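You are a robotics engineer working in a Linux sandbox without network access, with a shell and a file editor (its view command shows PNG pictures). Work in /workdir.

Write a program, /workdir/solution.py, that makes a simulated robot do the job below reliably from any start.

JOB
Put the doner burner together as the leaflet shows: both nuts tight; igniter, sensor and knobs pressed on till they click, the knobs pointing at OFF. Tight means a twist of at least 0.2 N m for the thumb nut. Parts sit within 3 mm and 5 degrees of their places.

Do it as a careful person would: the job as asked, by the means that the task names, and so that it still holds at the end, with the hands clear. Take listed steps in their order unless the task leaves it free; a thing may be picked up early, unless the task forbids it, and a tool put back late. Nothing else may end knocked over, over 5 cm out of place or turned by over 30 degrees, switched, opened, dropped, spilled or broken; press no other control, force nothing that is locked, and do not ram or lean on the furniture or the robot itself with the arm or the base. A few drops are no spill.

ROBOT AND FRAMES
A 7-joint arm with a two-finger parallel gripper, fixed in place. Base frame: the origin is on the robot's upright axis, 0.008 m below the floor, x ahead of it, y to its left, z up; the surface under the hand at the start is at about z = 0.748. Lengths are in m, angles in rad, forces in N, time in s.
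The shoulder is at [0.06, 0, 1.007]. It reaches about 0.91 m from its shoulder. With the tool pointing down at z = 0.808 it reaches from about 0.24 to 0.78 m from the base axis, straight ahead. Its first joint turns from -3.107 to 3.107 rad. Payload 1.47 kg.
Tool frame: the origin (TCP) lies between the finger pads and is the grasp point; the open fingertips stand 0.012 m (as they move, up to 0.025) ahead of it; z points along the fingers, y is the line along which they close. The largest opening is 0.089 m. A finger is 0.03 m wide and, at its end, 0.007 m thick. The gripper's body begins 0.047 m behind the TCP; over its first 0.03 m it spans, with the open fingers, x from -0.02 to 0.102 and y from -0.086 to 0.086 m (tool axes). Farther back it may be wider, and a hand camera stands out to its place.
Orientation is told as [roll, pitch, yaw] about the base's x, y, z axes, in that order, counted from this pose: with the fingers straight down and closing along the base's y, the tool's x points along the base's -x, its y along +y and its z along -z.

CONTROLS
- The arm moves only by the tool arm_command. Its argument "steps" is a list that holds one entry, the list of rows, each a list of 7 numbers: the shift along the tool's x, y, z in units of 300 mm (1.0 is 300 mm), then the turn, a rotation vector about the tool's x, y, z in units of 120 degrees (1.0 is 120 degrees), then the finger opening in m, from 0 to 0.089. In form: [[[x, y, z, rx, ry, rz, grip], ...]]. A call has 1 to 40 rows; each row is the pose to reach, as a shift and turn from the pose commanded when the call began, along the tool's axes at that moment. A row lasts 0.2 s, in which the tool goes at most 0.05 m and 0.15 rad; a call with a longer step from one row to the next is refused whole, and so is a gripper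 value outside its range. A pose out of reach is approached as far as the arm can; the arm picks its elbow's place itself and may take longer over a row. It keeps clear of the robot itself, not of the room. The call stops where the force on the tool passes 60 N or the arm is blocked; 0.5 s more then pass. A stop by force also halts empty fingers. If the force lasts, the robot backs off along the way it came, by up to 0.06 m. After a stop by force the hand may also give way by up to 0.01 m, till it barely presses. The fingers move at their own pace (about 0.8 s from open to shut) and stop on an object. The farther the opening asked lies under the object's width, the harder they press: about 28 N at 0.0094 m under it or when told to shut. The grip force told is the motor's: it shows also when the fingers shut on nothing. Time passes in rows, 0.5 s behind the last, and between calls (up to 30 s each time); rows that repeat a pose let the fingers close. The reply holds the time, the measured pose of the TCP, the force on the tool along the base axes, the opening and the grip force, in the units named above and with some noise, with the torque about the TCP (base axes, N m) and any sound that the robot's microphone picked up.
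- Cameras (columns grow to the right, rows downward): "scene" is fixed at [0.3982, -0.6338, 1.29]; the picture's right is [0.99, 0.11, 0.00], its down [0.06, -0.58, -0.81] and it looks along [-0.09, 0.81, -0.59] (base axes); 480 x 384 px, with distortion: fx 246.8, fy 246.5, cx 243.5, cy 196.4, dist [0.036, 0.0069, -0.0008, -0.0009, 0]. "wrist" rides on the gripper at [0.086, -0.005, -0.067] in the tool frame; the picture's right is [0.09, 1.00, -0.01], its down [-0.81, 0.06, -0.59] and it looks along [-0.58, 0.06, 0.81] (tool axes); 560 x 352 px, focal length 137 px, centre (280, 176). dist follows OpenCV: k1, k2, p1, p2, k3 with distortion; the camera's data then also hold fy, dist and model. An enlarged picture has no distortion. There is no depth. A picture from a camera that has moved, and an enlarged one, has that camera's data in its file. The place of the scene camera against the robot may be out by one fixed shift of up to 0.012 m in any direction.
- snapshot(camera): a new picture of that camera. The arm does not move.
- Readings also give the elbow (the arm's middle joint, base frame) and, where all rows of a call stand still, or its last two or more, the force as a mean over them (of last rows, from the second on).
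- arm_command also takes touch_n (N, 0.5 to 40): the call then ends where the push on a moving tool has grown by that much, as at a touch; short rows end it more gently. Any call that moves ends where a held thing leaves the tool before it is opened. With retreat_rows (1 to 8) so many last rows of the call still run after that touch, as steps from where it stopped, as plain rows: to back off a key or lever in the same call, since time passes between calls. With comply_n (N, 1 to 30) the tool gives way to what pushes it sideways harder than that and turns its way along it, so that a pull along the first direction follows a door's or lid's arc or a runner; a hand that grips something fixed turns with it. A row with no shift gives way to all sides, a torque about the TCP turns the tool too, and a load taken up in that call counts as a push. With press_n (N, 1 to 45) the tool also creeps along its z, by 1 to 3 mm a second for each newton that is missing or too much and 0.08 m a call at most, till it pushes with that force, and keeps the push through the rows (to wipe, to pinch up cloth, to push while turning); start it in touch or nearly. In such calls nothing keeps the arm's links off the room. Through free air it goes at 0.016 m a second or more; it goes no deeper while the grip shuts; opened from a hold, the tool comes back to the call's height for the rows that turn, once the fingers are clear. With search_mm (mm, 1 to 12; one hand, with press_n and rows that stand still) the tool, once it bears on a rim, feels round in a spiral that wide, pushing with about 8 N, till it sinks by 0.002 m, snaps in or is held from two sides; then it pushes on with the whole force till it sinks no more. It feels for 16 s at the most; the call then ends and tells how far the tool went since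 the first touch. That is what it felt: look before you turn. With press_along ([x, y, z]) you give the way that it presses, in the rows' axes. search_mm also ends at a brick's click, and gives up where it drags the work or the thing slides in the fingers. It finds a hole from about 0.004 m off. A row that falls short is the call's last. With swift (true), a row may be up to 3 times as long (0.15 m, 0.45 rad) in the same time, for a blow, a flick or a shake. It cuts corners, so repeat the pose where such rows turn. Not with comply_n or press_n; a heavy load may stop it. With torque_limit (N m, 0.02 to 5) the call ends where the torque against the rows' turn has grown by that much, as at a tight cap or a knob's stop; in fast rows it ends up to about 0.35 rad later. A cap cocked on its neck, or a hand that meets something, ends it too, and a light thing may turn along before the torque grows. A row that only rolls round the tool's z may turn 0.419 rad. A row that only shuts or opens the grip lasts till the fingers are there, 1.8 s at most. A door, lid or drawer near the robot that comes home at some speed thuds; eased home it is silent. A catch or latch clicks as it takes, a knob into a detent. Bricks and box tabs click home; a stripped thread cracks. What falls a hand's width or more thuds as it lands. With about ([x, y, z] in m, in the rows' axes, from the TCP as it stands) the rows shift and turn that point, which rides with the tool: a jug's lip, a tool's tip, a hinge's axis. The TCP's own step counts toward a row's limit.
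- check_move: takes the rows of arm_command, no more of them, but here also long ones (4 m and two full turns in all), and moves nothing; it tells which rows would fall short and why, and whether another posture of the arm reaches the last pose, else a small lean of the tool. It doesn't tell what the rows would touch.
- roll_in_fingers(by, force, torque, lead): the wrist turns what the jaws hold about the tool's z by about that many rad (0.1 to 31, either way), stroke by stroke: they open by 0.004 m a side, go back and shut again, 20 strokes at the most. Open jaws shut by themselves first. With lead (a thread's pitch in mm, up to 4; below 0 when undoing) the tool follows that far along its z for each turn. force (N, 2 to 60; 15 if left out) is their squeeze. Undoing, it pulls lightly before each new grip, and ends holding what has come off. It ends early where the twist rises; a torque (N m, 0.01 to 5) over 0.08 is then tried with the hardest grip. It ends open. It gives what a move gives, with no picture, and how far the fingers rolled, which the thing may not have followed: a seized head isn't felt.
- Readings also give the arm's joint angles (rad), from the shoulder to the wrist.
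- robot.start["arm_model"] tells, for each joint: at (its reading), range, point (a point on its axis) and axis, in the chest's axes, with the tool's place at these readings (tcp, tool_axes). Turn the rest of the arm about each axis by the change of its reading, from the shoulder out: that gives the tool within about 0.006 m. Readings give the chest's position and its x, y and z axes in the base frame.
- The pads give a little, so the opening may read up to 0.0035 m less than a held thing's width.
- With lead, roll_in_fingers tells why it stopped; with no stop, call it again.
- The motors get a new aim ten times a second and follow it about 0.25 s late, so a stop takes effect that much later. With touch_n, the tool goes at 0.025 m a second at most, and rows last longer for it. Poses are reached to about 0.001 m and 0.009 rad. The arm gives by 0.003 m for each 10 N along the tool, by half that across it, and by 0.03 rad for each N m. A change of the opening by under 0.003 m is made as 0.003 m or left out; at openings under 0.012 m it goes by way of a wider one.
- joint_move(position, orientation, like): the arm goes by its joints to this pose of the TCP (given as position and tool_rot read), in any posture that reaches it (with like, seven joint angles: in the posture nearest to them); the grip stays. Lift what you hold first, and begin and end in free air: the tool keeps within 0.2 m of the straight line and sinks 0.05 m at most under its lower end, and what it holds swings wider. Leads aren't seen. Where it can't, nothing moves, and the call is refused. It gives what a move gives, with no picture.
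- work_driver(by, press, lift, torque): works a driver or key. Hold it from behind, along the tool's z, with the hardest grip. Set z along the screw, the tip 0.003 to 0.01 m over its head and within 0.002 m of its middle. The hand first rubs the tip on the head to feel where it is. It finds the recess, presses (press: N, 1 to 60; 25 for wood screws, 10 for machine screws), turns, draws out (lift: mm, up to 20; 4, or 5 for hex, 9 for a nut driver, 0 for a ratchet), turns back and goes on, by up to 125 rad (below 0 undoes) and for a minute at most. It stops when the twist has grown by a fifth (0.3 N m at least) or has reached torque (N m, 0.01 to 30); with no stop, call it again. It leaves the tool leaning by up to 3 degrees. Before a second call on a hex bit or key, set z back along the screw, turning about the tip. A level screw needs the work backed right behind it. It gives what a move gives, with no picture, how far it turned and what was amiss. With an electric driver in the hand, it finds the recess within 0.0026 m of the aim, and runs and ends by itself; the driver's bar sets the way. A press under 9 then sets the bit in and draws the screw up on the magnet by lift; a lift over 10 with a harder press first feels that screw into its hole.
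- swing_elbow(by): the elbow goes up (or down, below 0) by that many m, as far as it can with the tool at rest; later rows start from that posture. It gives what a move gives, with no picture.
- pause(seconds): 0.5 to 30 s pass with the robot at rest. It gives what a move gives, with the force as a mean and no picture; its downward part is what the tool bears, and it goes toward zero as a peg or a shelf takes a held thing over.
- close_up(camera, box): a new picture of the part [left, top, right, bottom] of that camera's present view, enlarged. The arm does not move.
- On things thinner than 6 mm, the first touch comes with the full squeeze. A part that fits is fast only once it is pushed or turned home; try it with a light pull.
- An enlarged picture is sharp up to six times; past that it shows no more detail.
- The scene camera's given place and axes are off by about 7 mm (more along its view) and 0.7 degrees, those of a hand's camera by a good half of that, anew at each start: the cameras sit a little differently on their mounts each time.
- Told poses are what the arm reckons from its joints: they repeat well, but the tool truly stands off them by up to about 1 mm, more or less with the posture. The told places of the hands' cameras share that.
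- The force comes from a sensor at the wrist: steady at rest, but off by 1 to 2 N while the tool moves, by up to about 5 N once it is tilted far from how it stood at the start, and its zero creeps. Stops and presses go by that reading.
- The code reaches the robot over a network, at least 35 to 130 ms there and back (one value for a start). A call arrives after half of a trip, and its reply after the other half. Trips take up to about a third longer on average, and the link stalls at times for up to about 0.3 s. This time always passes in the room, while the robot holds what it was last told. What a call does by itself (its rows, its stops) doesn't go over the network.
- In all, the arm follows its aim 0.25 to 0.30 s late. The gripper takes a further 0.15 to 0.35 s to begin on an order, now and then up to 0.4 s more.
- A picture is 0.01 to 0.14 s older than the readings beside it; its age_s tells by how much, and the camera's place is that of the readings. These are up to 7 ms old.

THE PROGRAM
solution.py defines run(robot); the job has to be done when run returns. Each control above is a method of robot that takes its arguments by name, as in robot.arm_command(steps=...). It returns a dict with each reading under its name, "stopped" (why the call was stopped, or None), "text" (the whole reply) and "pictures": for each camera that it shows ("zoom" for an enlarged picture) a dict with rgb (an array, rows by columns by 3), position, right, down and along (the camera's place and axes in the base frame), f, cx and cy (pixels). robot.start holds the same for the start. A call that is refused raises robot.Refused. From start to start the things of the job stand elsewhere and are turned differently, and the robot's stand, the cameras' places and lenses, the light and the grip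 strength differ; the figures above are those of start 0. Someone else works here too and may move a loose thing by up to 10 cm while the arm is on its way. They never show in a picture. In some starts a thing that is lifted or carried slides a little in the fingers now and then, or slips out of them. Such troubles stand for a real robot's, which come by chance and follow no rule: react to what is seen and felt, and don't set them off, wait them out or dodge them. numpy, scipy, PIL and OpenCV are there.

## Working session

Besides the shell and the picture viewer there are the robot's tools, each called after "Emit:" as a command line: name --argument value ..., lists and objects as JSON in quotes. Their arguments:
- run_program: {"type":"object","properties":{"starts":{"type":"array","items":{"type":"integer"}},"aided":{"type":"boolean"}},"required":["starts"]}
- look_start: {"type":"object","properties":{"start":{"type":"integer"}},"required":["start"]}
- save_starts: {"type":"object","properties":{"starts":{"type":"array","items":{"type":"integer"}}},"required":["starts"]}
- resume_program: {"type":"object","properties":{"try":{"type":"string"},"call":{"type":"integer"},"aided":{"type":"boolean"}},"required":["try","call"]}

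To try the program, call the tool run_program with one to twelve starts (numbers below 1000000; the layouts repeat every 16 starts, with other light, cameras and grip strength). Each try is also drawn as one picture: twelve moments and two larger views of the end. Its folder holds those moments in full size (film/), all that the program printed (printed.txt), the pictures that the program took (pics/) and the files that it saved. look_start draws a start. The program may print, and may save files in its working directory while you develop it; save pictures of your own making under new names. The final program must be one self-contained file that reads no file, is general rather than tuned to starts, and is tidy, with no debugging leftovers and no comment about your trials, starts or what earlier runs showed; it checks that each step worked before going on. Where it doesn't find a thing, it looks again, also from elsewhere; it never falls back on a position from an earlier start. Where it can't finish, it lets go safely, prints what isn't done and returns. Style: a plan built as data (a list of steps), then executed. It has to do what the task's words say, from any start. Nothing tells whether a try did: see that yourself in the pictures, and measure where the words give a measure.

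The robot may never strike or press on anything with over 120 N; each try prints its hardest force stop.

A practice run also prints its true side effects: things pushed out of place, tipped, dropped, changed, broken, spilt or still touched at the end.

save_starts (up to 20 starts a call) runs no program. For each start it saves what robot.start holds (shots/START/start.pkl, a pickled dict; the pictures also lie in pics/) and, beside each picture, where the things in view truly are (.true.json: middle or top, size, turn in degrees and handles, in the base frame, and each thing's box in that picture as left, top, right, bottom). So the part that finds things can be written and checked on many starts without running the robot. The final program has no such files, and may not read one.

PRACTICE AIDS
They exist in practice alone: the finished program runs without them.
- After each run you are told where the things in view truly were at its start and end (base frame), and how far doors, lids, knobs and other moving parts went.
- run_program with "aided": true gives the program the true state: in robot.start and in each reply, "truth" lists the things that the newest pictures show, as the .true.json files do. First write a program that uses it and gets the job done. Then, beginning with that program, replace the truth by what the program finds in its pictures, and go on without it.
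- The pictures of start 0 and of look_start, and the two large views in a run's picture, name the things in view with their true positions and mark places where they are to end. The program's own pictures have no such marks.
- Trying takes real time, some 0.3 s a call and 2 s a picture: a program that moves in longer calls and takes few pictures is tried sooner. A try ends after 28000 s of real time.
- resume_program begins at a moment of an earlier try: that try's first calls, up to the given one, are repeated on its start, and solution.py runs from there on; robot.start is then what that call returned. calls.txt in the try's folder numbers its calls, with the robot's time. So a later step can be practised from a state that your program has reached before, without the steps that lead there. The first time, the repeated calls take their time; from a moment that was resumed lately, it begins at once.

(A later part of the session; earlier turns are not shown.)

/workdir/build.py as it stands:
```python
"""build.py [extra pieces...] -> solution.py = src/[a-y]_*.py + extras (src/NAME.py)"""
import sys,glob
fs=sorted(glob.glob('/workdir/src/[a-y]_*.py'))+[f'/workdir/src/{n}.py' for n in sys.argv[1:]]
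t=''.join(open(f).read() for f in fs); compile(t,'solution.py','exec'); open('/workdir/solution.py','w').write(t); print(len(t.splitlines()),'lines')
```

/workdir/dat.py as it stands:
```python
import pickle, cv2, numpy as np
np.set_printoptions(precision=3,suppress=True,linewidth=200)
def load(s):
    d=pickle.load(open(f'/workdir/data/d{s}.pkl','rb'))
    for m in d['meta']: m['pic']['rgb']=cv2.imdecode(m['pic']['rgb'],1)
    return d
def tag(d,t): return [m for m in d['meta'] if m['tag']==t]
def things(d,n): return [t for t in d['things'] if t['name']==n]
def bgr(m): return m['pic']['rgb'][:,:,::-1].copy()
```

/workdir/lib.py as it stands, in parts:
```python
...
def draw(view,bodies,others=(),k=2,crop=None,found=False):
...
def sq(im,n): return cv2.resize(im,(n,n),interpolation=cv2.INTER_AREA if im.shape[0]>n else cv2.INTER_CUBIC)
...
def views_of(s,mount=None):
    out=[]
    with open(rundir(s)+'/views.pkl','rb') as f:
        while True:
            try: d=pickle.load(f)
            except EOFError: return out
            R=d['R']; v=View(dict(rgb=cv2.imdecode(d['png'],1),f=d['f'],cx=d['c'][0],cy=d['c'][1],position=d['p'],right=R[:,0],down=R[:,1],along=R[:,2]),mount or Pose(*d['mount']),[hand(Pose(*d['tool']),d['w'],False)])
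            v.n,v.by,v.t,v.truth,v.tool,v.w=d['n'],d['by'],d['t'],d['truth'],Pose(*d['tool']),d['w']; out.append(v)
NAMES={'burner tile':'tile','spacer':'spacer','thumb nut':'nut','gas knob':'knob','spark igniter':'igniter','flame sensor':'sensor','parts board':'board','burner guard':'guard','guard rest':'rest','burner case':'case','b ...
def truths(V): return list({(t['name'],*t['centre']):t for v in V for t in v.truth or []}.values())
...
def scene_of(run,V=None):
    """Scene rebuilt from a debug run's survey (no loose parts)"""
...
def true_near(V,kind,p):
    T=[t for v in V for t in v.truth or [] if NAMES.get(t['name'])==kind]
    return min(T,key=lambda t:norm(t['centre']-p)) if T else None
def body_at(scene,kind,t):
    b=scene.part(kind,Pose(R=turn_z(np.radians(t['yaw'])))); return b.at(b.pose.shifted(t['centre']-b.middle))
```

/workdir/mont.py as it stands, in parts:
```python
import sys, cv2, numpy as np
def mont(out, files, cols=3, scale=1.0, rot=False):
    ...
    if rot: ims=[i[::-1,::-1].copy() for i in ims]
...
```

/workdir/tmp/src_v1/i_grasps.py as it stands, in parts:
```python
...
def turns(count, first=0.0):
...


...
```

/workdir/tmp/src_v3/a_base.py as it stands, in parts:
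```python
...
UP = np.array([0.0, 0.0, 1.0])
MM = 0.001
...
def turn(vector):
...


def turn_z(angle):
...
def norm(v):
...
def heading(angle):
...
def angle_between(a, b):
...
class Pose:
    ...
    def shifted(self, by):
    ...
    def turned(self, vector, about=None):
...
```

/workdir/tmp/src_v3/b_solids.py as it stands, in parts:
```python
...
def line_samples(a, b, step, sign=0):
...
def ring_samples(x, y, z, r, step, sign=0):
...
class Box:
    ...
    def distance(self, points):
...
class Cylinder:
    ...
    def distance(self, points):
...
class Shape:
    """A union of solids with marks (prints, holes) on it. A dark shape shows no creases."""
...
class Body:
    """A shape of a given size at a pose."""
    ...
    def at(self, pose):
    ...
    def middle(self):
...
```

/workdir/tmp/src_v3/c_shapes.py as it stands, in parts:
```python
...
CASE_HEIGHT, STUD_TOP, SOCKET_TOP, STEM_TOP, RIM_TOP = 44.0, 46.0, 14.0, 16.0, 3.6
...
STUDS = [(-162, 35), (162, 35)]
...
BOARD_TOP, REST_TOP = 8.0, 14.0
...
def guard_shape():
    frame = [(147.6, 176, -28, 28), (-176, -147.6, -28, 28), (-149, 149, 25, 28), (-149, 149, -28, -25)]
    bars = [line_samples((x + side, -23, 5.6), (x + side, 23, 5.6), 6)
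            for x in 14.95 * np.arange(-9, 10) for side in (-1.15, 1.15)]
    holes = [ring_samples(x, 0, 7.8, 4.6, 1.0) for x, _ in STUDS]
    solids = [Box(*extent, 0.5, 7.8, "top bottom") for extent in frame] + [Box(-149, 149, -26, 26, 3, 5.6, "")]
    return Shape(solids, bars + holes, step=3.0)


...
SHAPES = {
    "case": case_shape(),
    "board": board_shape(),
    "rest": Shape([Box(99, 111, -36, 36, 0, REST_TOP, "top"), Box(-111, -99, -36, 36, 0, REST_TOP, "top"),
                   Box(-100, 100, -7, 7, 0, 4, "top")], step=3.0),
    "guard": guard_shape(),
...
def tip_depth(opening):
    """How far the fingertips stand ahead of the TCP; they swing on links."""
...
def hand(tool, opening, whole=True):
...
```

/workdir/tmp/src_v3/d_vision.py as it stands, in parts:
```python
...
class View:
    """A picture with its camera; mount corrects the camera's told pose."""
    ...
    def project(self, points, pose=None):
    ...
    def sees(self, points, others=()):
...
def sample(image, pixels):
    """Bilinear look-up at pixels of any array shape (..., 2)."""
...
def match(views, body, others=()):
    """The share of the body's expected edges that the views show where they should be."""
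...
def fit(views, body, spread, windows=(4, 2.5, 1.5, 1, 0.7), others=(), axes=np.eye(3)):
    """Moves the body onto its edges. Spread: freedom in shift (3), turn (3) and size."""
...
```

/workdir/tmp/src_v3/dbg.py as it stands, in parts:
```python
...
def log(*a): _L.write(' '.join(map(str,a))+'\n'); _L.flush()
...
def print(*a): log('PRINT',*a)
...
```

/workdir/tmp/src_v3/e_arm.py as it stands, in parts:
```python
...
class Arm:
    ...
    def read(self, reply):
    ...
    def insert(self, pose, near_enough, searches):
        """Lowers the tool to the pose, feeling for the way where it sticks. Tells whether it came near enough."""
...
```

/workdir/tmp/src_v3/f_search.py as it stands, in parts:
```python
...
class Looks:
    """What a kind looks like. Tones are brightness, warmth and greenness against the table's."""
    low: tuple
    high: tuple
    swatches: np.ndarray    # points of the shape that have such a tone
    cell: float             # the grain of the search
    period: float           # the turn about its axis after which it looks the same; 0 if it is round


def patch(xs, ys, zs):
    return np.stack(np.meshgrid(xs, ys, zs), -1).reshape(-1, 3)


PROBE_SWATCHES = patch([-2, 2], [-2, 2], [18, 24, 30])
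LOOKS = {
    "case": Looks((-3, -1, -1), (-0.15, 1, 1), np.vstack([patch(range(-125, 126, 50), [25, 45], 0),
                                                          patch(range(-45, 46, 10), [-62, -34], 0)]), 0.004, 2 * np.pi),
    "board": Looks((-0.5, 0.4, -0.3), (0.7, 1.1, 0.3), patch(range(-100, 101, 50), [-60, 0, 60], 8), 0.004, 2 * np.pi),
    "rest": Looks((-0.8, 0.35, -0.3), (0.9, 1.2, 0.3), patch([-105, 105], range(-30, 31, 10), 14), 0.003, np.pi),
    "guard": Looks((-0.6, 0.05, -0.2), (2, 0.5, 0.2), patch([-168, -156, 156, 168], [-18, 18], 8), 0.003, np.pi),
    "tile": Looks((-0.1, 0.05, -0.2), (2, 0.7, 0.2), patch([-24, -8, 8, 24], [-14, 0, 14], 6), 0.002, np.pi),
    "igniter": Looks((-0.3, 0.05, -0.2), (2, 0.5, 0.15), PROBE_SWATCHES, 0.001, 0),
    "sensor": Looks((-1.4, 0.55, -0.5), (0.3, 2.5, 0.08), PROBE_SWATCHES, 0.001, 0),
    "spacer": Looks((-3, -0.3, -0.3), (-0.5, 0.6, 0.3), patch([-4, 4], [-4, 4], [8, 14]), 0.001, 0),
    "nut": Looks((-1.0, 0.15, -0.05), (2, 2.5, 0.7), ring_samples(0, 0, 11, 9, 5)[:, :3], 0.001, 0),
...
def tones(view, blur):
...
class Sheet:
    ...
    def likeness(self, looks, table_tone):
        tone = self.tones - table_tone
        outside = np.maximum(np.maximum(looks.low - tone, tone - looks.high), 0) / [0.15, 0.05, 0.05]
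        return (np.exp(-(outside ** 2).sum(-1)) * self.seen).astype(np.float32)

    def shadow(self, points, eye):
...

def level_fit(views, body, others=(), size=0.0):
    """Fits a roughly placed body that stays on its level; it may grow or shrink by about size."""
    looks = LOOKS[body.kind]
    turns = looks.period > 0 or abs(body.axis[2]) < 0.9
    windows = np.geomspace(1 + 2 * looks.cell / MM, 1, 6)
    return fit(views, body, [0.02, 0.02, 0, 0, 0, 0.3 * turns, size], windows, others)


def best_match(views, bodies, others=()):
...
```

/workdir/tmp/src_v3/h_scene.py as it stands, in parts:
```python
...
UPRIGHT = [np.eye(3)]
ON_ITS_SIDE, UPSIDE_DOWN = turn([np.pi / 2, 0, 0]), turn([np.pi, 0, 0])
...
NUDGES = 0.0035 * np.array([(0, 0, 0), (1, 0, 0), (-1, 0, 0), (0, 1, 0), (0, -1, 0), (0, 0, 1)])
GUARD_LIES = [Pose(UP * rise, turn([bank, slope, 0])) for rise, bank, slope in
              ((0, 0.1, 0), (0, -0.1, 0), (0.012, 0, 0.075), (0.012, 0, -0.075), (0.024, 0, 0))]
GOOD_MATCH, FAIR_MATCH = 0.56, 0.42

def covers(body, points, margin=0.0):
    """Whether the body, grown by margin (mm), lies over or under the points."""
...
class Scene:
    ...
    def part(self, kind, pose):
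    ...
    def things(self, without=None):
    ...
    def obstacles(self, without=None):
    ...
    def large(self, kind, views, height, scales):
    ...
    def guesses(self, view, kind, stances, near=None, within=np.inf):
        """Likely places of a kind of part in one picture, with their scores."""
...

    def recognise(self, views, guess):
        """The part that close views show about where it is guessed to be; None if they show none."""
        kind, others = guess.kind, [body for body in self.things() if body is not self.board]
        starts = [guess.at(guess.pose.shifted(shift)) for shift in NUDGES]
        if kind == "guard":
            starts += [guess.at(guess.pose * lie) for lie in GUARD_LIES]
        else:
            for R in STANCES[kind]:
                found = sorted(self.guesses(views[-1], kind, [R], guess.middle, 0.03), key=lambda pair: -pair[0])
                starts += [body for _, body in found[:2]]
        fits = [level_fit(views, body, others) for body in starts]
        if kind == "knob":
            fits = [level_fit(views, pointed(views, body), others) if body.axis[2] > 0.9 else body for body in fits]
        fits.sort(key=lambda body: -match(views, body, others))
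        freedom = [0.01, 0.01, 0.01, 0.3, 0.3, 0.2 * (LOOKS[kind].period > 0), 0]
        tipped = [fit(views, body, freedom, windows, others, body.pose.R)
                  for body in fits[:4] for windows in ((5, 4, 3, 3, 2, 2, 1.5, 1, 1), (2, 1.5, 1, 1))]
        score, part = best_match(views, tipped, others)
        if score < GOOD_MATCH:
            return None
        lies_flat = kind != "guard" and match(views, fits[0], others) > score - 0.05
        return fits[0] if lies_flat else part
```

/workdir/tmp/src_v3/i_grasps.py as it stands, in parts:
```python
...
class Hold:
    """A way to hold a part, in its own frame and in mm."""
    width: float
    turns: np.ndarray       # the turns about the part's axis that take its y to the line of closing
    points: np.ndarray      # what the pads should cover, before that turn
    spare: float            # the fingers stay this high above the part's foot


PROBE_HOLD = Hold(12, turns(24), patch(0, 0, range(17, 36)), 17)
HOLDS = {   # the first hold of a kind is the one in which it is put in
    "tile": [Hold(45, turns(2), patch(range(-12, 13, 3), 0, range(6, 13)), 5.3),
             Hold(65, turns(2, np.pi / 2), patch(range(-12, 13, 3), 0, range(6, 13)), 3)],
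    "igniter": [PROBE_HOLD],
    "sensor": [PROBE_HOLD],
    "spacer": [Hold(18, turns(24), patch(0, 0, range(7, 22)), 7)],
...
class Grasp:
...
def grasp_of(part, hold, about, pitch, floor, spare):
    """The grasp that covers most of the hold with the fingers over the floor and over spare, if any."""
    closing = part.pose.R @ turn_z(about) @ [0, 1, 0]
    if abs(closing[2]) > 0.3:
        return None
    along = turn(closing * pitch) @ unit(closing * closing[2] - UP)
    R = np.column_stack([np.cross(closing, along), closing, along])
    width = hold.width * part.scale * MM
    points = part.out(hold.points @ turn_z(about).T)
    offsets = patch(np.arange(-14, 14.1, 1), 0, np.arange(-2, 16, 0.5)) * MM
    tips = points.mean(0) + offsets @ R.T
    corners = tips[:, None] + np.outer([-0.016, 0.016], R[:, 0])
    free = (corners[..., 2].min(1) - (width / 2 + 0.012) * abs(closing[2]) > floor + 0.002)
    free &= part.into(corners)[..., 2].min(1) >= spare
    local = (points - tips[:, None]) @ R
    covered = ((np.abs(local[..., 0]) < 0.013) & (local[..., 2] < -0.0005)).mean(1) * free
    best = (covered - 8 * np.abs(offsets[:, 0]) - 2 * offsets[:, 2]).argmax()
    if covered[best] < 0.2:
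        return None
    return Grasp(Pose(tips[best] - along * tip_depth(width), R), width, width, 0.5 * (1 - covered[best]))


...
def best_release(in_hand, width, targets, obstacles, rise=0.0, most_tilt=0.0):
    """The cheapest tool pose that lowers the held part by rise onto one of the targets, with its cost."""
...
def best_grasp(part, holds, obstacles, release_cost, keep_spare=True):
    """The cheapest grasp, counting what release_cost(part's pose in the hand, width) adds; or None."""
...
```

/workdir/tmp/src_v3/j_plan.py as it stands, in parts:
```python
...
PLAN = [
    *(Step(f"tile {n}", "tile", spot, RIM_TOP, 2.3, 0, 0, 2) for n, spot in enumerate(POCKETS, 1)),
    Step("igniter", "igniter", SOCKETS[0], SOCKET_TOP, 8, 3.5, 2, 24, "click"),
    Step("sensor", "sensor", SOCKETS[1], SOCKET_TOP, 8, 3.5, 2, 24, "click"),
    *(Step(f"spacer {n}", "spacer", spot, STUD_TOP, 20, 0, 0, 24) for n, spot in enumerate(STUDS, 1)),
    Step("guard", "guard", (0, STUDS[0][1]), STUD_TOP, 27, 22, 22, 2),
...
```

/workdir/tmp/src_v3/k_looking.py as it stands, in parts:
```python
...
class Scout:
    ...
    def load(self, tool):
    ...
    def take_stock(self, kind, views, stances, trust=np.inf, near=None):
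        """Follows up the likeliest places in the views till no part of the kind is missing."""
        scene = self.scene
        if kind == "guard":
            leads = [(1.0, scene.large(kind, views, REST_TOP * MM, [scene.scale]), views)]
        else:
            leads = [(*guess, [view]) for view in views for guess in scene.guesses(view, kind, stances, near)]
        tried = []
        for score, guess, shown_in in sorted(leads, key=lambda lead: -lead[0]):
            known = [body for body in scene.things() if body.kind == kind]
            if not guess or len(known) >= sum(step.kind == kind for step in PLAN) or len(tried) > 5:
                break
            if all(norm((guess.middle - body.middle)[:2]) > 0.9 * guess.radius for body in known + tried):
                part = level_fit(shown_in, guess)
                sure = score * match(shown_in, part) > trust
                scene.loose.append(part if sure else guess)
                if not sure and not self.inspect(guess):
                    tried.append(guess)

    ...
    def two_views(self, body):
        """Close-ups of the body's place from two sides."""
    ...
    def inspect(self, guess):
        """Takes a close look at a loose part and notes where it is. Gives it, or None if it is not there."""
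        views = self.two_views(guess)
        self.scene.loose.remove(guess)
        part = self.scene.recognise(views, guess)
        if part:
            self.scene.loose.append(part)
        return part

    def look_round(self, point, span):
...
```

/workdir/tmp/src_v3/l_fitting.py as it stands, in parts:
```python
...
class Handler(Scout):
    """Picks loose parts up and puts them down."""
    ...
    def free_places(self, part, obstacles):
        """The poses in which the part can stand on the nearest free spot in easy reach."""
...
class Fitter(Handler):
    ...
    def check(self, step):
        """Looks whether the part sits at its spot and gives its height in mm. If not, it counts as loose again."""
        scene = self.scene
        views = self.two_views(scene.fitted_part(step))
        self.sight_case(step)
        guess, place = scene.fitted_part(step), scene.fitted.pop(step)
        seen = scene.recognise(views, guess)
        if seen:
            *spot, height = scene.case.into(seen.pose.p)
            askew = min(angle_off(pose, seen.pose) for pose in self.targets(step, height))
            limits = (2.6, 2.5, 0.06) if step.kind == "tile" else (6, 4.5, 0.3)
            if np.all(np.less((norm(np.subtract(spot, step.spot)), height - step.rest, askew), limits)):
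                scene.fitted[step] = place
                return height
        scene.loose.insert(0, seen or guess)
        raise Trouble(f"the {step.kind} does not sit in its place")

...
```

```bash
cd /workdir
cat > tmp/b14.py <<'EOF'
"""guard recognise bench: right start and wrong starts"""
import os; os.environ['OMP_NUM_THREADS']='1'; os.environ['OPENBLAS_NUM_THREADS']='1'
import sys,re; sys.path.insert(0,'/workdir')
from lib import *
np.set_printoptions(precision=1,suppress=True,linewidth=200)
if not os.path.exists('tmp/guards.pkl'):
    out=[]
    for f in sorted(glob.glob('runs/*/views.pkl')):
        run=f.split('/')[1]; V=None
        for l in open(f'runs/{run}/log.txt'):
            m=re.search(r'RECOG \w+ v\[(\d+), (\d+)\] guard\[(.*?)\] yaw(\S+)',l)
            if m:
                V=V or views_of(run)
                if not V[0].truth: break
                vs=[V[int(m[1])],V[int(m[2])]]; t=true_near(vs,'guard',np.zeros(3)); sc=scene_of(run,V)
                if t: out.append((run,[dict(rgb=v.rgb.astype('u1'),f=v.f,cx=v.centre[0]+.5,cy=v.centre[1]+.5,position=v.pose.p,right=v.pose.R[:,0],down=v.pose.R[:,1],along=v.pose.R[:,2],n=v.n,tool=(v.tool.p,v.tool.R),w=v.w) for v in vs],np.array(m[3].split(),float),float(m[4]),t,sc.scale))
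    pickle.dump(out,open('tmp/guards.pkl','wb'))
def new_shape(step,plate,bar,hole):
    ends=[(147.6, 176, -28, 28), (-176, -147.6, -28, 28)]
    frame = ends+[(-149, 149, 25, 28), (-149, 149, -28, -25)]
    marks = [line_samples((x + side, -23, 5.6), (x + side, 23, 5.6), bar) for x in 14.95 * np.arange(-9, 10) for side in (-1.15, 1.15)]
    marks += [ring_samples(x, 0, 7.8, 4.6, hole) for x, _ in STUDS]
    if plate: marks += [line_samples((x,-25,7.8),(x,25,7.8),plate) for e in ends for x in e[:2]]
    solids = [Box(*extent, 0.5, 7.8, "top bottom") for extent in frame] + [Box(-149, 149, -26, 26, 3, 5.6, "")]
    return Shape(solids, marks, step=step)
shapes=[SHAPES['guard'],new_shape(6,0.8,11,0.5)]
for run,ds,g,yaw,t,sc in pickle.load(open('tmp/guards.pkl','rb')):
    views=[View(d,blockers=[hand(Pose(*d['tool']),d['w'],False)]) for d in ds]; line=f"{run} {ds[0]['n']} tilt{t['tilt']}"
    for sh in shapes:
        b=Body('guard',sh,Pose(R=turn_z(np.radians(t['yaw']))),sc); b=b.at(b.pose.shifted(t['centre']-b.middle))
        def best(b):
            fs=[level_fit(views,b.at(b.pose*Pose(R=turn([k,0,0])))) for k in (0,0.1,-0.1)]
            return best_match(views,[fit(views,f,[.01,.01,.01,.3,.3,.2,0],w,(),f.pose.R) for f in fs for w in ((5,4,3,3,2,2,1.5,1,1),(2,1.5,1,1))])
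        s,r=best(b); line+=f" | {s:.2f} {(t['centre']-r.middle)*1000@r.pose.R} wrong"
        for d in ([.015,0,0],[0,0,-.016],[.03,0,.014]):
            s,r=best(b.at(b.pose*Pose(np.array(d)))); line+=' %.2f'%s if norm(t['centre']-r.middle)>0.006 else ' ----'
    print(line,flush=True)
EOF
time python3 tmp/b14.py
```

```text
Traceback (most recent call last):
  File "/workdir/tmp/b14.py", line 27, in <module>
    for run,ds,g,yaw,t,sc in pickle.load(open('tmp/guards.pkl','rb')):
        ^^^^^^^^^^^^^^^^^
ValueError: not enough values to unpack (expected 6, got 5)

real	0m0.510s
user	0m0.279s
sys	0m0.081s
```

```bash
cd /workdir && sed -i 's/guards.pkl/guards2.pkl/g' tmp/b14.py && time python3 tmp/b14.py
```

```text
021_start2 107 tilt5 | 0.76 [0.9 0.1 1.1] wrong 0.68 0.55 0.48 | 0.73 [0.  0.2 0.8] wrong 0.48 0.45 0.38
021_start2 114 tilt5 | 0.52 [-0.2 -0.2  2.8] wrong 0.49 0.51 0.44 | 0.44 [-1.5 -0.   1.5] wrong 0.44 0.50 0.44
021_start9 117 tilt0 | 0.81 [0.  0.1 0.6] wrong 0.69 0.61 0.46 | 0.85 [-0.   0.1  0.4] wrong 0.47 0.47 0.34
021_start9 122 tilt0 | 0.69 [ 0.4 -1.1  1.3] wrong 0.64 0.63 0.43 | 0.72 [ 0.3 -0.2  0.1] wrong 0.44 0.49 0.35
023_start10 112 tilt0 | 0.74 [-0.6 -0.6 -0.5] wrong 0.64 0.55 0.38 | 0.80 [-0.6 -0.5 -0.8] wrong 0.45 0.45 0.30
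023_start10 117 tilt0 | 0.65 [ 0.4  0.2 -0.8] wrong 0.56 0.53 0.41 | 0.69 [ 0.4  0.1 -1.1] wrong 0.41 0.45 0.35
023_start11 104 tilt0 | 0.73 [ 0.8 -0.9 -0.4] wrong 0.64 0.59 0.40 | 0.74 [ 0.9 -0.8 -0.9] wrong 0.45 0.47 0.33
023_start11 109 tilt0 | 0.64 [-2.7  0.8 -0.4] wrong 0.57 0.60 0.44 | 0.63 [-2.8  0.9  0.2] wrong 0.42 0.50 0.38
023_start12 29 tilt4 | 0.68 [-0.6  0.1 -1. ] wrong 0.60 0.61 0.39 | 0.69 [-0.7  0.1 -1.2] wrong 0.44 0.47 0.35
023_start13 105 tilt0 | 0.76 [ 0.7 -0.2  0. ] wrong 0.66 0.62 0.50 | 0.77 [ 0.7 -0.3 -0.2] wrong 0.48 0.50 0.39
023_start13 110 tilt0 | 0.68 [ 0.5 -0.2 -0.7] wrong 0.60 0.68 0.50 | 0.71 [ 0.5 -0.4 -0.7] wrong 0.46 0.53 0.43
023_start15 103 tilt0 | 0.87 [0.4 0.  0.9] wrong 0.75 0.64 0.46 | 0.89 [ 0.4 -0.   0.7] wrong 0.53 0.51 0.35
023_start15 106 tilt3 | 0.77 [0.6 0.6 1.1] wrong 0.66 0.60 0.40 | 0.83 [0.6 0.5 0.9] wrong 0.47 0.47 0.32
023_start15 108 tilt3 | 0.80 [0.4 0.8 0.8] wrong 0.69 0.61 0.40 | 0.86 [0.4 0.7 0.6] wrong 0.48 0.46 0.33
023_start15 110 tilt3 | 0.79 [0.5 0.7 1.3] wrong 0.68 0.62 0.40 | 0.83 [0.5 0.7 1.1] wrong 0.48 0.47 0.32
023_start15 112 tilt3 | 0.79 [0.4 0.8 1.2] wrong 0.67 0.62 0.39 | 0.84 [0.5 0.8 1. ] wrong 0.48 0.47 0.32
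023_start15 114 tilt3 | 0.78 [0.4 0.8 1. ] wrong 0.67 0.62 0.39 | 0.82 [0.3 0.7 0.8] wrong 0.48 0.47 0.32
real	1m16.638s
user	1m15.758s
sys	0m0.630s
```

```bash
cd /workdir && cat > tmp/b15.py <<'EOF'
import os; os.environ['OMP_NUM_THREADS']='1'; os.environ['OPENBLAS_NUM_THREADS']='1'
import sys,re; sys.path.insert(0,'/workdir')
from lib import *
np.set_printoptions(precision=2,suppress=True,linewidth=200)
T={}
for f in sorted(glob.glob('runs/*/views.pkl')):
    run=f.split('/')[1]; V=views_of(run)
    if not V[0].truth or len(V)<30: continue
    sc=scene_of(run,V)
    for v in V:
        if v.by not in('two_views','inspect','pick','check'): continue
        for t in v.truth:
            k=NAMES.get(t['name'])
            if k in('sensor','igniter','nut','spacer','knob','tile') and t['tilt']<10:
                b=body_at(sc,k,t); P=b.out(LOOKS[k].swatches)
                if v.sees(P).all() and norm(v.project(b.middle)-[280,176])<60:
                    x=np.median(sample(tones(v,1.0),v.project(P)),0)-sc.table_tone; T.setdefault((k,bool(covers(sc.case,b.middle))),[]).append(x)
    if run=='023_start12':
        b=sc.part('sensor',Pose(R=turn_z(-1.54)@ON_ITS_SIDE)); b=b.at(b.pose.shifted([0.5302,0.0193,0.7478]-b.middle))
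        print('false',[np.median(sample(tones(v,1.0),v.project(b.out(PROBE_SWATCHES))),0)-sc.table_tone for v in V[82:84]])
for k,v in sorted(T.items()): print(k,len(v),*np.percentile(v,[0,5,50,95,100],axis=0))
EOF
time python3 tmp/b15.py
```

```text
false [array([ 0.21,  0.8 , -0.01]), array([ 0.22,  0.79, -0.  ])]
('igniter', False) 79 [-0.28  0.2  -0.05] [-0.21  0.22 -0.04] [ 0.07  0.38 -0.02] [0.33 0.5  0.03] [0.38 0.54 0.04]
('igniter', True) 46 [-0.45  0.23 -0.03] [-0.39  0.26 -0.03] [-0.28  0.34  0.01] [-0.01  0.43  0.04] [0.02 0.44 0.05]
('knob', False) 91 [-1.07  0.16 -0.06] [-1.01  0.17 -0.06] [-0.63  0.24 -0.03] [-0.17  0.31  0.02] [-0.15  0.35  0.03]
('knob', True) 67 [-0.98  0.16 -0.07] [-0.86  0.18 -0.06] [-0.54  0.24 -0.01] [-0.35  0.3   0.02] [-0.25  0.35  0.04]
('nut', False) 72 [-0.51  0.16 -0.  ] [-0.37  0.43  0.09] [0.26 1.08 0.22] [0.64 1.75 0.51] [0.82 1.82 0.52]
('nut', True) 88 [-0.46  0.32  0.03] [0.16 0.56 0.1 ] [0.52 0.91 0.22] [0.73 1.61 0.43] [0.86 1.81 0.52]
('sensor', False) 77 [-1.07  0.96 -0.3 ] [-0.95  1.03 -0.28] [-0.79  1.32 -0.02] [-0.55  1.68  0.09] [-0.5   1.91  0.14]
('sensor', True) 44 [-1.3   0.95 -0.26] [-1.23  0.97 -0.25] [-1.01  1.12 -0.06] [-0.67  1.4   0.08] [-0.55  1.45  0.11]
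('spacer', False) 89 [-1.83  0.01 -0.06] [-1.67  0.08 -0.06] [-1.47  0.19 -0.01] [-1.    0.35  0.03] [-0.76  0.61  0.08]
('spacer', True) 140 [-1.49  0.18 -0.05] [-1.24  0.22 -0.04] [-0.66  0.63  0.04] [0.01 1.24 0.28] [0.3  1.51 0.43]
('tile', False) 288 [ 0.08  0.14 -0.03] [ 0.19  0.33 -0.02] [0.43 0.45 0.02] [0.63 0.57 0.07] [0.76 0.61 0.08]
('tile', True) 209 [-0.06  0.17 -0.06] [ 0.03  0.27 -0.03] [ 0.34  0.37 -0.  ] [0.76 0.51 0.05] [0.94 0.6  0.08]
real	0m20.718s
user	0m19.639s
sys	0m1.023s
```

```bash
cd /workdir && python3 - <<'EOF'
import re
def sub(f,a,b):
    s=open(f).read(); assert s.count(a)==1,(f,a,s.count(a)); open(f,'w').write(s.replace(a,b))
sub('src/c_shapes.py','''    bars = [line_samples((x + side, -23, 5.6), (x + side, 23, 5.6), 6)
            for x in 14.95 * np.arange(-9, 10) for side in (-1.15, 1.15)]
    holes = [ring_samples(x, 0, 7.8, 4.6, 1.0) for x, _ in STUDS]
''','''    marks = [line_samples((x + side, -23, 5.6), (x + side, 23, 5.6), 11)
             for x in 14.95 * np.arange(-9, 10) for side in (-1.15, 1.15)]
    marks += [line_samples((x, -25, 7.8), (x, 25, 7.8), 0.8) for x in (-176, -147.6, 147.6, 176)]
    marks += [ring_samples(x, 0, 7.8, 4.6, 0.5) for x, _ in STUDS]
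''')
sub('src/c_shapes.py','return Shape(solids, bars + holes, step=3.0)','return Shape(solids, marks, step=6.0)')
sub('src/f_search.py','''looks the same; 0 if it is round

''','''looks the same; 0 if it is round

    def likeness(self, tone):
        outside = np.maximum(np.maximum(self.low - tone, tone - self.high), 0) / [0.15, 0.05, 0.05]
        return np.exp(-(outside ** 2).sum(-1))

''')
sub('src/f_search.py','''        tone = self.tones - table_tone
        outside = np.maximum(np.maximum(looks.low - tone, tone - looks.high), 0) / [0.15, 0.05, 0.05]
        return (np.exp(-(outside ** 2).sum(-1)) * self.seen).astype(np.float32)
''','''        return (looks.likeness(self.tones - table_tone) * self.seen).astype(np.float32)
''')
sub('src/f_search.py','"tile": Looks((-0.1, 0.05, -0.2), (2, 0.7, 0.2)','"tile": Looks((-0.2, 0.05, -0.2), (2, 0.75, 0.2)')
sub('src/f_search.py','Looks((-0.3, 0.05, -0.2), (2, 0.5, 0.15), PROBE','Looks((-0.6, 0.05, -0.2), (2, 0.62, 0.15), PROBE')
sub('src/f_search.py','Looks((-1.4, 0.55, -0.5), (0.3, 2.5, 0.08), PROBE','Looks((-1.6, 0.78, -0.5), (0.1, 3.2, 0.45), PROBE')
sub('src/f_search.py','(-3, -0.3, -0.3), (-0.5, 0.6, 0.3)','(-3, -0.3, -0.3), (-0.45, 0.75, 0.3)')
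sub('src/f_search.py','''def level_fit(''','''def best_first(scored):
    return sorted(scored, key=lambda pair: -pair[0])


def level_fit(''')
sub('src/h_scene.py','''GUARD_LIES = [Pose(UP * rise, turn([bank, slope, 0])) for rise, bank, slope in
              ((0, 0.1, 0), (0, -0.1, 0), (0.012, 0, 0.075), (0.012, 0, -0.075), (0.024, 0, 0))]
''','''GUARD_LIES = [Pose(np.array([along, 0, rise]) * MM, turn([bank, slope, 0]))
              for along, rise in ((0, 0), (-14, 0), (14, 0), (0, -13), (0, 13), (0, 25))
              for bank, slope in ((0, 0), (0.1, 0), (-0.1, 0), (0, 0.075), (0, -0.075))]
''')
sub('src/h_scene.py','''    def recognise(self, views, guess):
        """The part that close views show about where it is guessed to be; None if they show none."""
''','''    def leads(self, kind, views, stances, near):
        """Roughly fitted parts that the views may show, with their merits, the likeliest first."""
        if kind == "guard":
            found = [(1.0, self.large(kind, views, height * MM, [self.scale]), views)
                     for height in (REST_TOP, CASE_HEIGHT + STEM_TOP)]
        else:
            found = [(*guess, [view]) for view in views for guess in self.guesses(view, kind, stances, near)]
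        fits = [(score, level_fit(shown_in, guess), shown_in)
                for score, guess, shown_in in best_first(found)[:25] if guess]
        return best_first((score * match(shown_in, part), part) for score, part, shown_in in fits)

    def credible(self, views, part):
        """Whether a loose part has the colour of its kind and is not a piece of the guard's rest."""
        looks = LOOKS[part.kind]
        tone = [np.median(sample(tones(view, 1), view.project(part.out(looks.swatches))), 0) for view in views]
        in_rest = self.rest and self.rest.distance(part.middle) < 0
        return looks.likeness(tone - self.table_tone).max() > 0.1 and not in_rest

    def recognise(self, views, guess, least_match=GOOD_MATCH):
        """The part that close views show about where it is guessed to be; None if they show none."""
''')
sub('src/h_scene.py','''                found = sorted(self.guesses(views[-1], kind, [R], guess.middle, 0.03), key=lambda pair: -pair[0])
                starts += [body for _, body in found[:2]]
''','''                starts += [body for _, body in best_first(self.guesses(views[-1], kind, [R], guess.middle, 0.03))[:2]]
''')
sub('src/h_scene.py','if score < GOOD_MATCH:','if score < least_match:')
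sub('src/k_looking.py','''        if kind == "guard":
            leads = [(1.0, scene.large(kind, views, REST_TOP * MM, [scene.scale]), views)]
        else:
            leads = [(*guess, [view]) for view in views for guess in scene.guesses(view, kind, stances, near)]
        tried = []
        for score, guess, shown_in in sorted(leads, key=lambda lead: -lead[0]):
            known = [body for body in scene.things() if body.kind == kind]
            if not guess or len(known) >= sum(step.kind == kind for step in PLAN) or len(tried) > 5:
                break
            if all(norm((guess.middle - body.middle)[:2]) > 0.9 * guess.radius for body in known + tried):
                part = level_fit(shown_in, guess)
                sure = score * match(shown_in, part) > trust
                scene.loose.append(part if sure else guess)
                if not sure and not self.inspect(guess):
                    tried.append(guess)
''','''        tried = []
        for merit, guess in scene.leads(kind, views, stances, near):
            known = [body for body in scene.things() if body.kind == kind]
            if len(known) >= sum(step.kind == kind for step in PLAN) or len(tried) > 5:
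                break
            if all(norm((guess.middle - body.middle)[:2]) > min(0.9 * guess.radius, 0.03) for body in known + tried):
                scene.loose.append(guess)
                if merit < trust and not self.inspect(guess):
                    tried.append(guess)
''')
sub('src/k_looking.py','''        """Takes a close look at a loose part and notes where it is. Gives it, or None if it is not there."""
        views = self.two_views(guess)
        self.scene.loose.remove(guess)
        part = self.scene.recognise(views, guess)
        if part:
            self.scene.loose.append(part)
        return part
''','''        """Takes a close look at a loose part and notes where it is. Tells whether it is there."""
        scene, views = self.scene, self.two_views(guess)
        scene.loose.remove(guess)
        part = scene.recognise(views, guess)
        if part and scene.credible(views, part):
            scene.loose.append(part)
        return part in scene.loose
''')
sub('src/l_fitting.py','seen = scene.recognise(views, guess)','seen = scene.recognise(views, guess, 0.5)')
sub('src/i_grasps.py','''             Hold(65, turns(2, np.pi / 2), patch(range(-12, 13, 3), 0, range(6, 13)), 3)],
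''','''             Hold(65, turns(2, np.pi / 2), patch(range(-12, 13, 3), 0, range(6, 13)), 3),
             Hold(78.5, np.radians([50, -50, 130, -130]), patch(range(-9, 10, 3), 0, range(6, 13)), 3, 0.5)],
''')
sub('src/i_grasps.py','''above the part's foot
''','''above the part's foot
    cost: float = 0.0
''')
sub('src/i_grasps.py','''    return Grasp(Pose(tips[best] - along * tip_depth(width), R), width, width, 0.5 * (1 - covered[best]))
''','''    tool = Pose(tips[best] - along * tip_depth(width), R)
    return Grasp(tool, width, width, hold.cost + 0.5 * (1 - covered[best]))
''')
EOF
cat > tmp/b16.py <<'EOF'
"""lead ranking bench on all surveys"""
import os; os.environ['OMP_NUM_THREADS']='1'; os.environ['OPENBLAS_NUM_THREADS']='1'
import sys; sys.path.insert(0,'/workdir')
from lib import *
from multiprocessing import Pool
def one(run):
    V=views_of(run); S=[v for v in V if v.by=='sweep'][:15]
    if len(S)<15 or not S[0].truth: return ''
    sc=scene_of(run,V); line=run[4:]; t0=time.time()
    for kind in ("guard", "tile", "knob", "spacer", "nut", "sensor", "igniter"):
        seen=[]; tr=[]; fa=[]
        for m,g in sc.leads(kind,S,UPRIGHT,None):
            if all(norm((g.middle-b.middle)[:2])>min(0.9*g.radius,0.03) for b in seen):
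                seen.append(g); t=true_near(S,kind,g.middle)
                (tr if t and norm(t['centre']-g.middle)<0.012 else fa).append(m)
        n=sum(s.kind==kind for s in PLAN)
        line+=' %s %s%d/%d'%(kind[:2],'' if len(tr)==n else 'MISS',100*min(tr,default=0),100*max(fa,default=0))+'!'*bool(min(tr,default=0)<max(fa,default=0))
    return line+' %.0fs'%(time.time()-t0)
runs=sys.argv[1:] or [d.split('/')[-2] for d in sorted(glob.glob('runs/*/views.pkl'))]
with Pool(2) as p:
    for l in p.imap(one,runs):
        if l: print(l,flush=True)
EOF
time python3 tmp/b16.py
```

```text
start21 gu 81/35 ti 55/32 kn 49/19 sp 79/24 nu 67/15 se 39/35 ig 45/24 32s
start0 gu 61/31 ti 63/44 kn 51/21 sp 84/21 nu 83/17 se 50/22 ig 49/29 34s
start1 gu 51/37 ti 54/29 kn 65/16 sp 81/21 nu 72/16 se 46/19 ig 33/29 30s
start2 gu 58/0 ti 58/30 kn 68/22 sp 70/21 nu 74/14 se 47/16 ig 43/24 29s
start3 gu 63/0 ti 56/37 kn 39/29 sp 82/18 nu 73/21 se 56/19 ig 48/25 29s
start4 gu 52/0 ti 70/36 kn 59/18 sp MISS17/22! nu 66/18 se 55/14 ig 39/22 30s
start6 gu 50/0 ti 63/31 kn 57/19 sp 72/20 nu 76/14 se 50/18 ig 47/26 28s
start7 gu 60/0 ti 55/34 kn 42/16 sp 63/19 nu 70/17 se 36/14 ig 45/22 28s
start8 gu 80/27 ti 56/32 kn 56/20 sp 75/26 nu 65/16 se 49/13 ig 25/26! 28s
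start2 gu 64/0 ti 59/31 kn 66/23 sp 69/23 nu 72/14 se 46/14 ig 40/23 28s
start9 gu 72/22 ti 59/36 kn 29/21 sp 75/20 nu 65/17 se 49/16 ig 41/33 29s
start10 gu 65/0 ti 59/33 kn 64/21 sp 76/24 nu 64/15 se 45/21 ig 47/22 30s
start11 gu 71/0 ti 59/32 kn 67/18 sp 82/16 nu 78/17 se 49/20 ig 48/25 31s
start12 gu 49/0 ti 52/32 kn 45/20 sp 81/19 nu 72/17 se 53/23 ig 44/24 29s
start13 gu 71/0 ti 66/36 kn 61/19 sp 78/18 nu 75/16 se 51/8 ig 56/27 30s
start14 gu 71/0 ti 68/32 kn 40/18 sp 82/19 nu 73/16 se 54/32 ig 55/28 28s
start15 gu 86/0 ti 49/40 kn 62/20 sp 80/21 nu 70/18 se 58/0 ig 47/27 29s
real	4m33.247s
user	8m25.819s
sys	0m7.404s
```

```bash
cd /workdir && grep -E "RECOG.* spacer|take_stock.*spacer|PRINT" runs/016_start4/log.txt | cut -c1-200 | head; cat > tmp/c1.py <<'EOF'
import sys; sys.path.insert(0,'/workdir')
from lib import *
run,kind=sys.argv[1:3]; V=views_of(run); sc=scene_of(run,V); S=[v for v in V if v.by=='sweep'][:15]; ims=[]
for t in truths(S):
  if NAMES.get(t['name'])==kind:
    b=body_at(sc,kind,t); print(t)
    for v in S:
      if v.sees(b.middle[None])[0]:
        p=level_fit([v],b)
        G=sc.guesses(v,kind,UPRIGHT,b.middle,0.015)
        print(v.n,match([v],p),[(round(s,2),g.middle.round(3)) for s,g in G], np.median(sample(tones(v,0.6),v.project(b.out(LOOKS[kind].swatches))),0)-sc.table_tone)
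        ims.append(sq(draw(v,[p],k=4,crop=0.12),330))
cv2.imwrite('tmp/o.png',np.hstack(ims[:5]))
EOF
python3 tmp/c1.py 016_start4 spacer
```

```text
    match take_stock v[1] 0.86 spacer[0.4401 0.0063 0.752 ] yaw0 tilt0 TRUE d[0.9 0.7 2. ] yaw-97 tilt0
    match take_stock v[1] 0.85 spacer[ 0.3648 -0.0632  0.752 ] yaw0 tilt0 TRUE d[1.2 0.2 2. ] yaw-54 tilt0
PRINT guard: the guard does not sit in its place
PRINT guard: the guard is no longer where it was
PRINT guard: the guard is no longer where it was
PRINT guard: the guard is no longer where it was
PRINT guard: the guard is no longer where it was
PRINT guard: the guard is no longer where it was
PRINT Stopped: it failed time and again. Not done: guard, nut 1, nut 2, knob 1, knob 2.
{'name': 'spacer', 'centre': [0.441, 0.007, 0.754], 'size': [0.018, 0.018, 0.022], 'yaw': -97.0, 'tilt': 0, 'foot_top_z': [0.743, 0.765]}
1 0.8467222832607196 [(np.float32(0.3), array([ 0.441, -0.002,  0.752])), (np.float32(0.95), array([0.44 , 0.006, 0.752]))] [-1.608  0.239 -0.031]
2 0.8622374268021763 [(np.float32(0.41), array([ 0.443, -0.005,  0.752])), (np.float32(0.95), array([0.441, 0.009, 0.752]))] [-1.515  0.243 -0.039]
6 0.8713259040225042 [(np.float32(0.58), array([0.441, 0.008, 0.752]))] [-1.665  0.204 -0.05 ]
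{'name': 'spacer', 'centre': [0.366, -0.063, 0.754], 'size': [0.018, 0.018, 0.022], 'yaw': -54.0, 'tilt': 0, 'foot_top_z': [0.743, 0.765]}
1 0.8260238515432724 [(np.float32(0.95), array([ 0.365, -0.063,  0.752])), (np.float32(0.91), array([ 0.365, -0.061,  0.752]))] [-1.417  0.233 -0.05 ]
2 0.8725589227438589 [(np.float32(0.94), array([ 0.366, -0.062,  0.752])), (np.float32(0.78), array([ 0.365, -0.059,  0.752]))] [-1.302  0.186 -0.053]
3 0.7755850794642322 [(np.float32(0.83), array([ 0.368, -0.06 ,  0.752])), (np.float32(0.77), array([ 0.368, -0.058,  0.752]))] [-1.44   0.102 -0.028]
```

View /workdir/tmp/o.png

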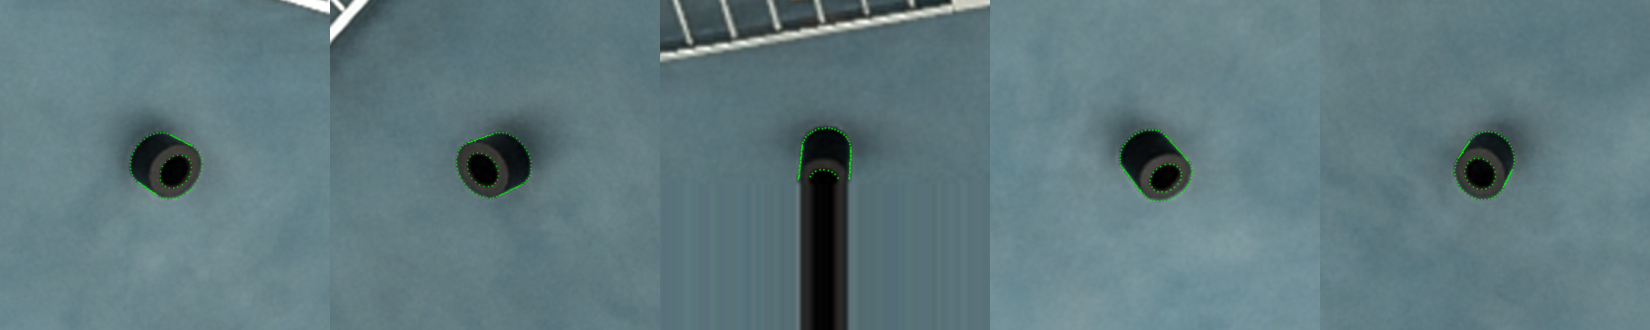

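```bash
cd /workdir && cat > tmp/c2.py <<'EOF'
import sys; sys.path.insert(0,'/workdir')
from lib import *
run='023_start14'; V=views_of(run); sc=scene_of(run,V); S=[v for v in V if v.by=='sweep'][:15]
for t in truths(S):
    k=NAMES.get(t['name'])
    if k in HOLDS: sc.loose.append(body_at(sc,k,t))
part=min(sc.loose,key=lambda b:norm(b.middle[:2]-[0.777,0.412])); print(part.middle,sc.scale)
H=Handler.__new__(Handler); H.scene=sc
ob=sc.obstacles(part); t0=time.time(); places=H.free_places(part,ob); print(len(places),places[0].p,time.time()-t0)
for yaw in range(0,180,12):
  for far in (0,0.03):
    p=part.at(part.pose.turned(UP*np.radians(yaw)).shifted(far*heading(0.52))); t0=time.time()
    g=best_grasp(p,HOLDS['tile'],ob,lambda *h:best_release(*h,places,ob)[0],False)
    print(yaw,far,g and ('w%.0f o%.0f lean%.0f cost%.2f'%(g.width*1e3,g.opening*1e3,np.degrees(angle_between(-UP,g.tool.R[:,2])),g.cost)),'%.1fs'%(time.time()-t0),end=' | ')
  print()
EOF
python3 tmp/c2.py
```

```text
[0.777 0.412 0.752] 1.0074575221701523
12 [0.42  0.469 0.745] 0.12611961364746094
0 0 w79 o93 lean30 cost0.76 0.2s | 0 0.03 w79 o93 lean45 cost0.81 0.2s | 
12 0 w79 o93 lean30 cost0.76 0.2s | 12 0.03 w79 o93 lean45 cost0.81 0.2s | 
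24 0 w65 o79 lean30 cost0.30 0.2s | 24 0.03 None 0.2s | 
36 0 w65 o79 lean30 cost0.30 0.2s | 36 0.03 w65 o79 lean45 cost0.36 0.2s | 
48 0 w65 o79 lean30 cost0.30 0.2s | 48 0.03 w65 o79 lean45 cost0.36 0.2s | 
60 0 w65 o79 lean30 cost0.30 0.2s | 60 0.03 None 0.2s | 
72 0 w79 o93 lean30 cost0.76 0.2s | 72 0.03 w79 o93 lean45 cost0.81 0.2s | 
84 0 w79 o93 lean30 cost0.76 0.2s | 84 0.03 w79 o93 lean45 cost0.81 0.2s | 
96 0 w79 o93 lean30 cost0.76 0.2s | 96 0.03 w79 o93 lean45 cost0.81 0.2s | 
108 0 w45 o59 lean30 cost0.30 0.2s | 108 0.03 w45 o59 lean45 cost0.36 0.2s | 
120 0 w45 o59 lean30 cost0.30 0.2s | 120 0.03 None 0.2s | 
132 0 w45 o59 lean30 cost0.30 0.2s | 132 0.03 w45 o59 lean37 cost0.33 0.2s | 
144 0 w45 o59 lean30 cost0.30 0.2s | 144 0.03 w45 o59 lean45 cost0.36 0.2s | 
156 0 w45 o59 lean30 cost0.30 0.2s | 156 0.03 None 0.2s | 
168 0 w79 o93 lean30 cost0.76 0.2s | 168 0.03 w79 o93 lean45 cost0.81 0.2s | 
```

```bash
cd /workdir && sed -i 's/patch(range(-9, 10, 3), 0, range(6, 13)), 3, 0.5)/patch(range(-6, 7, 3), 0, range(6, 13)), 3, 0.5)/' src/i_grasps.py && python3 build.py dbg && python3 -c "import solution" && rm -f log.txt
```

```text
1903 lines
```

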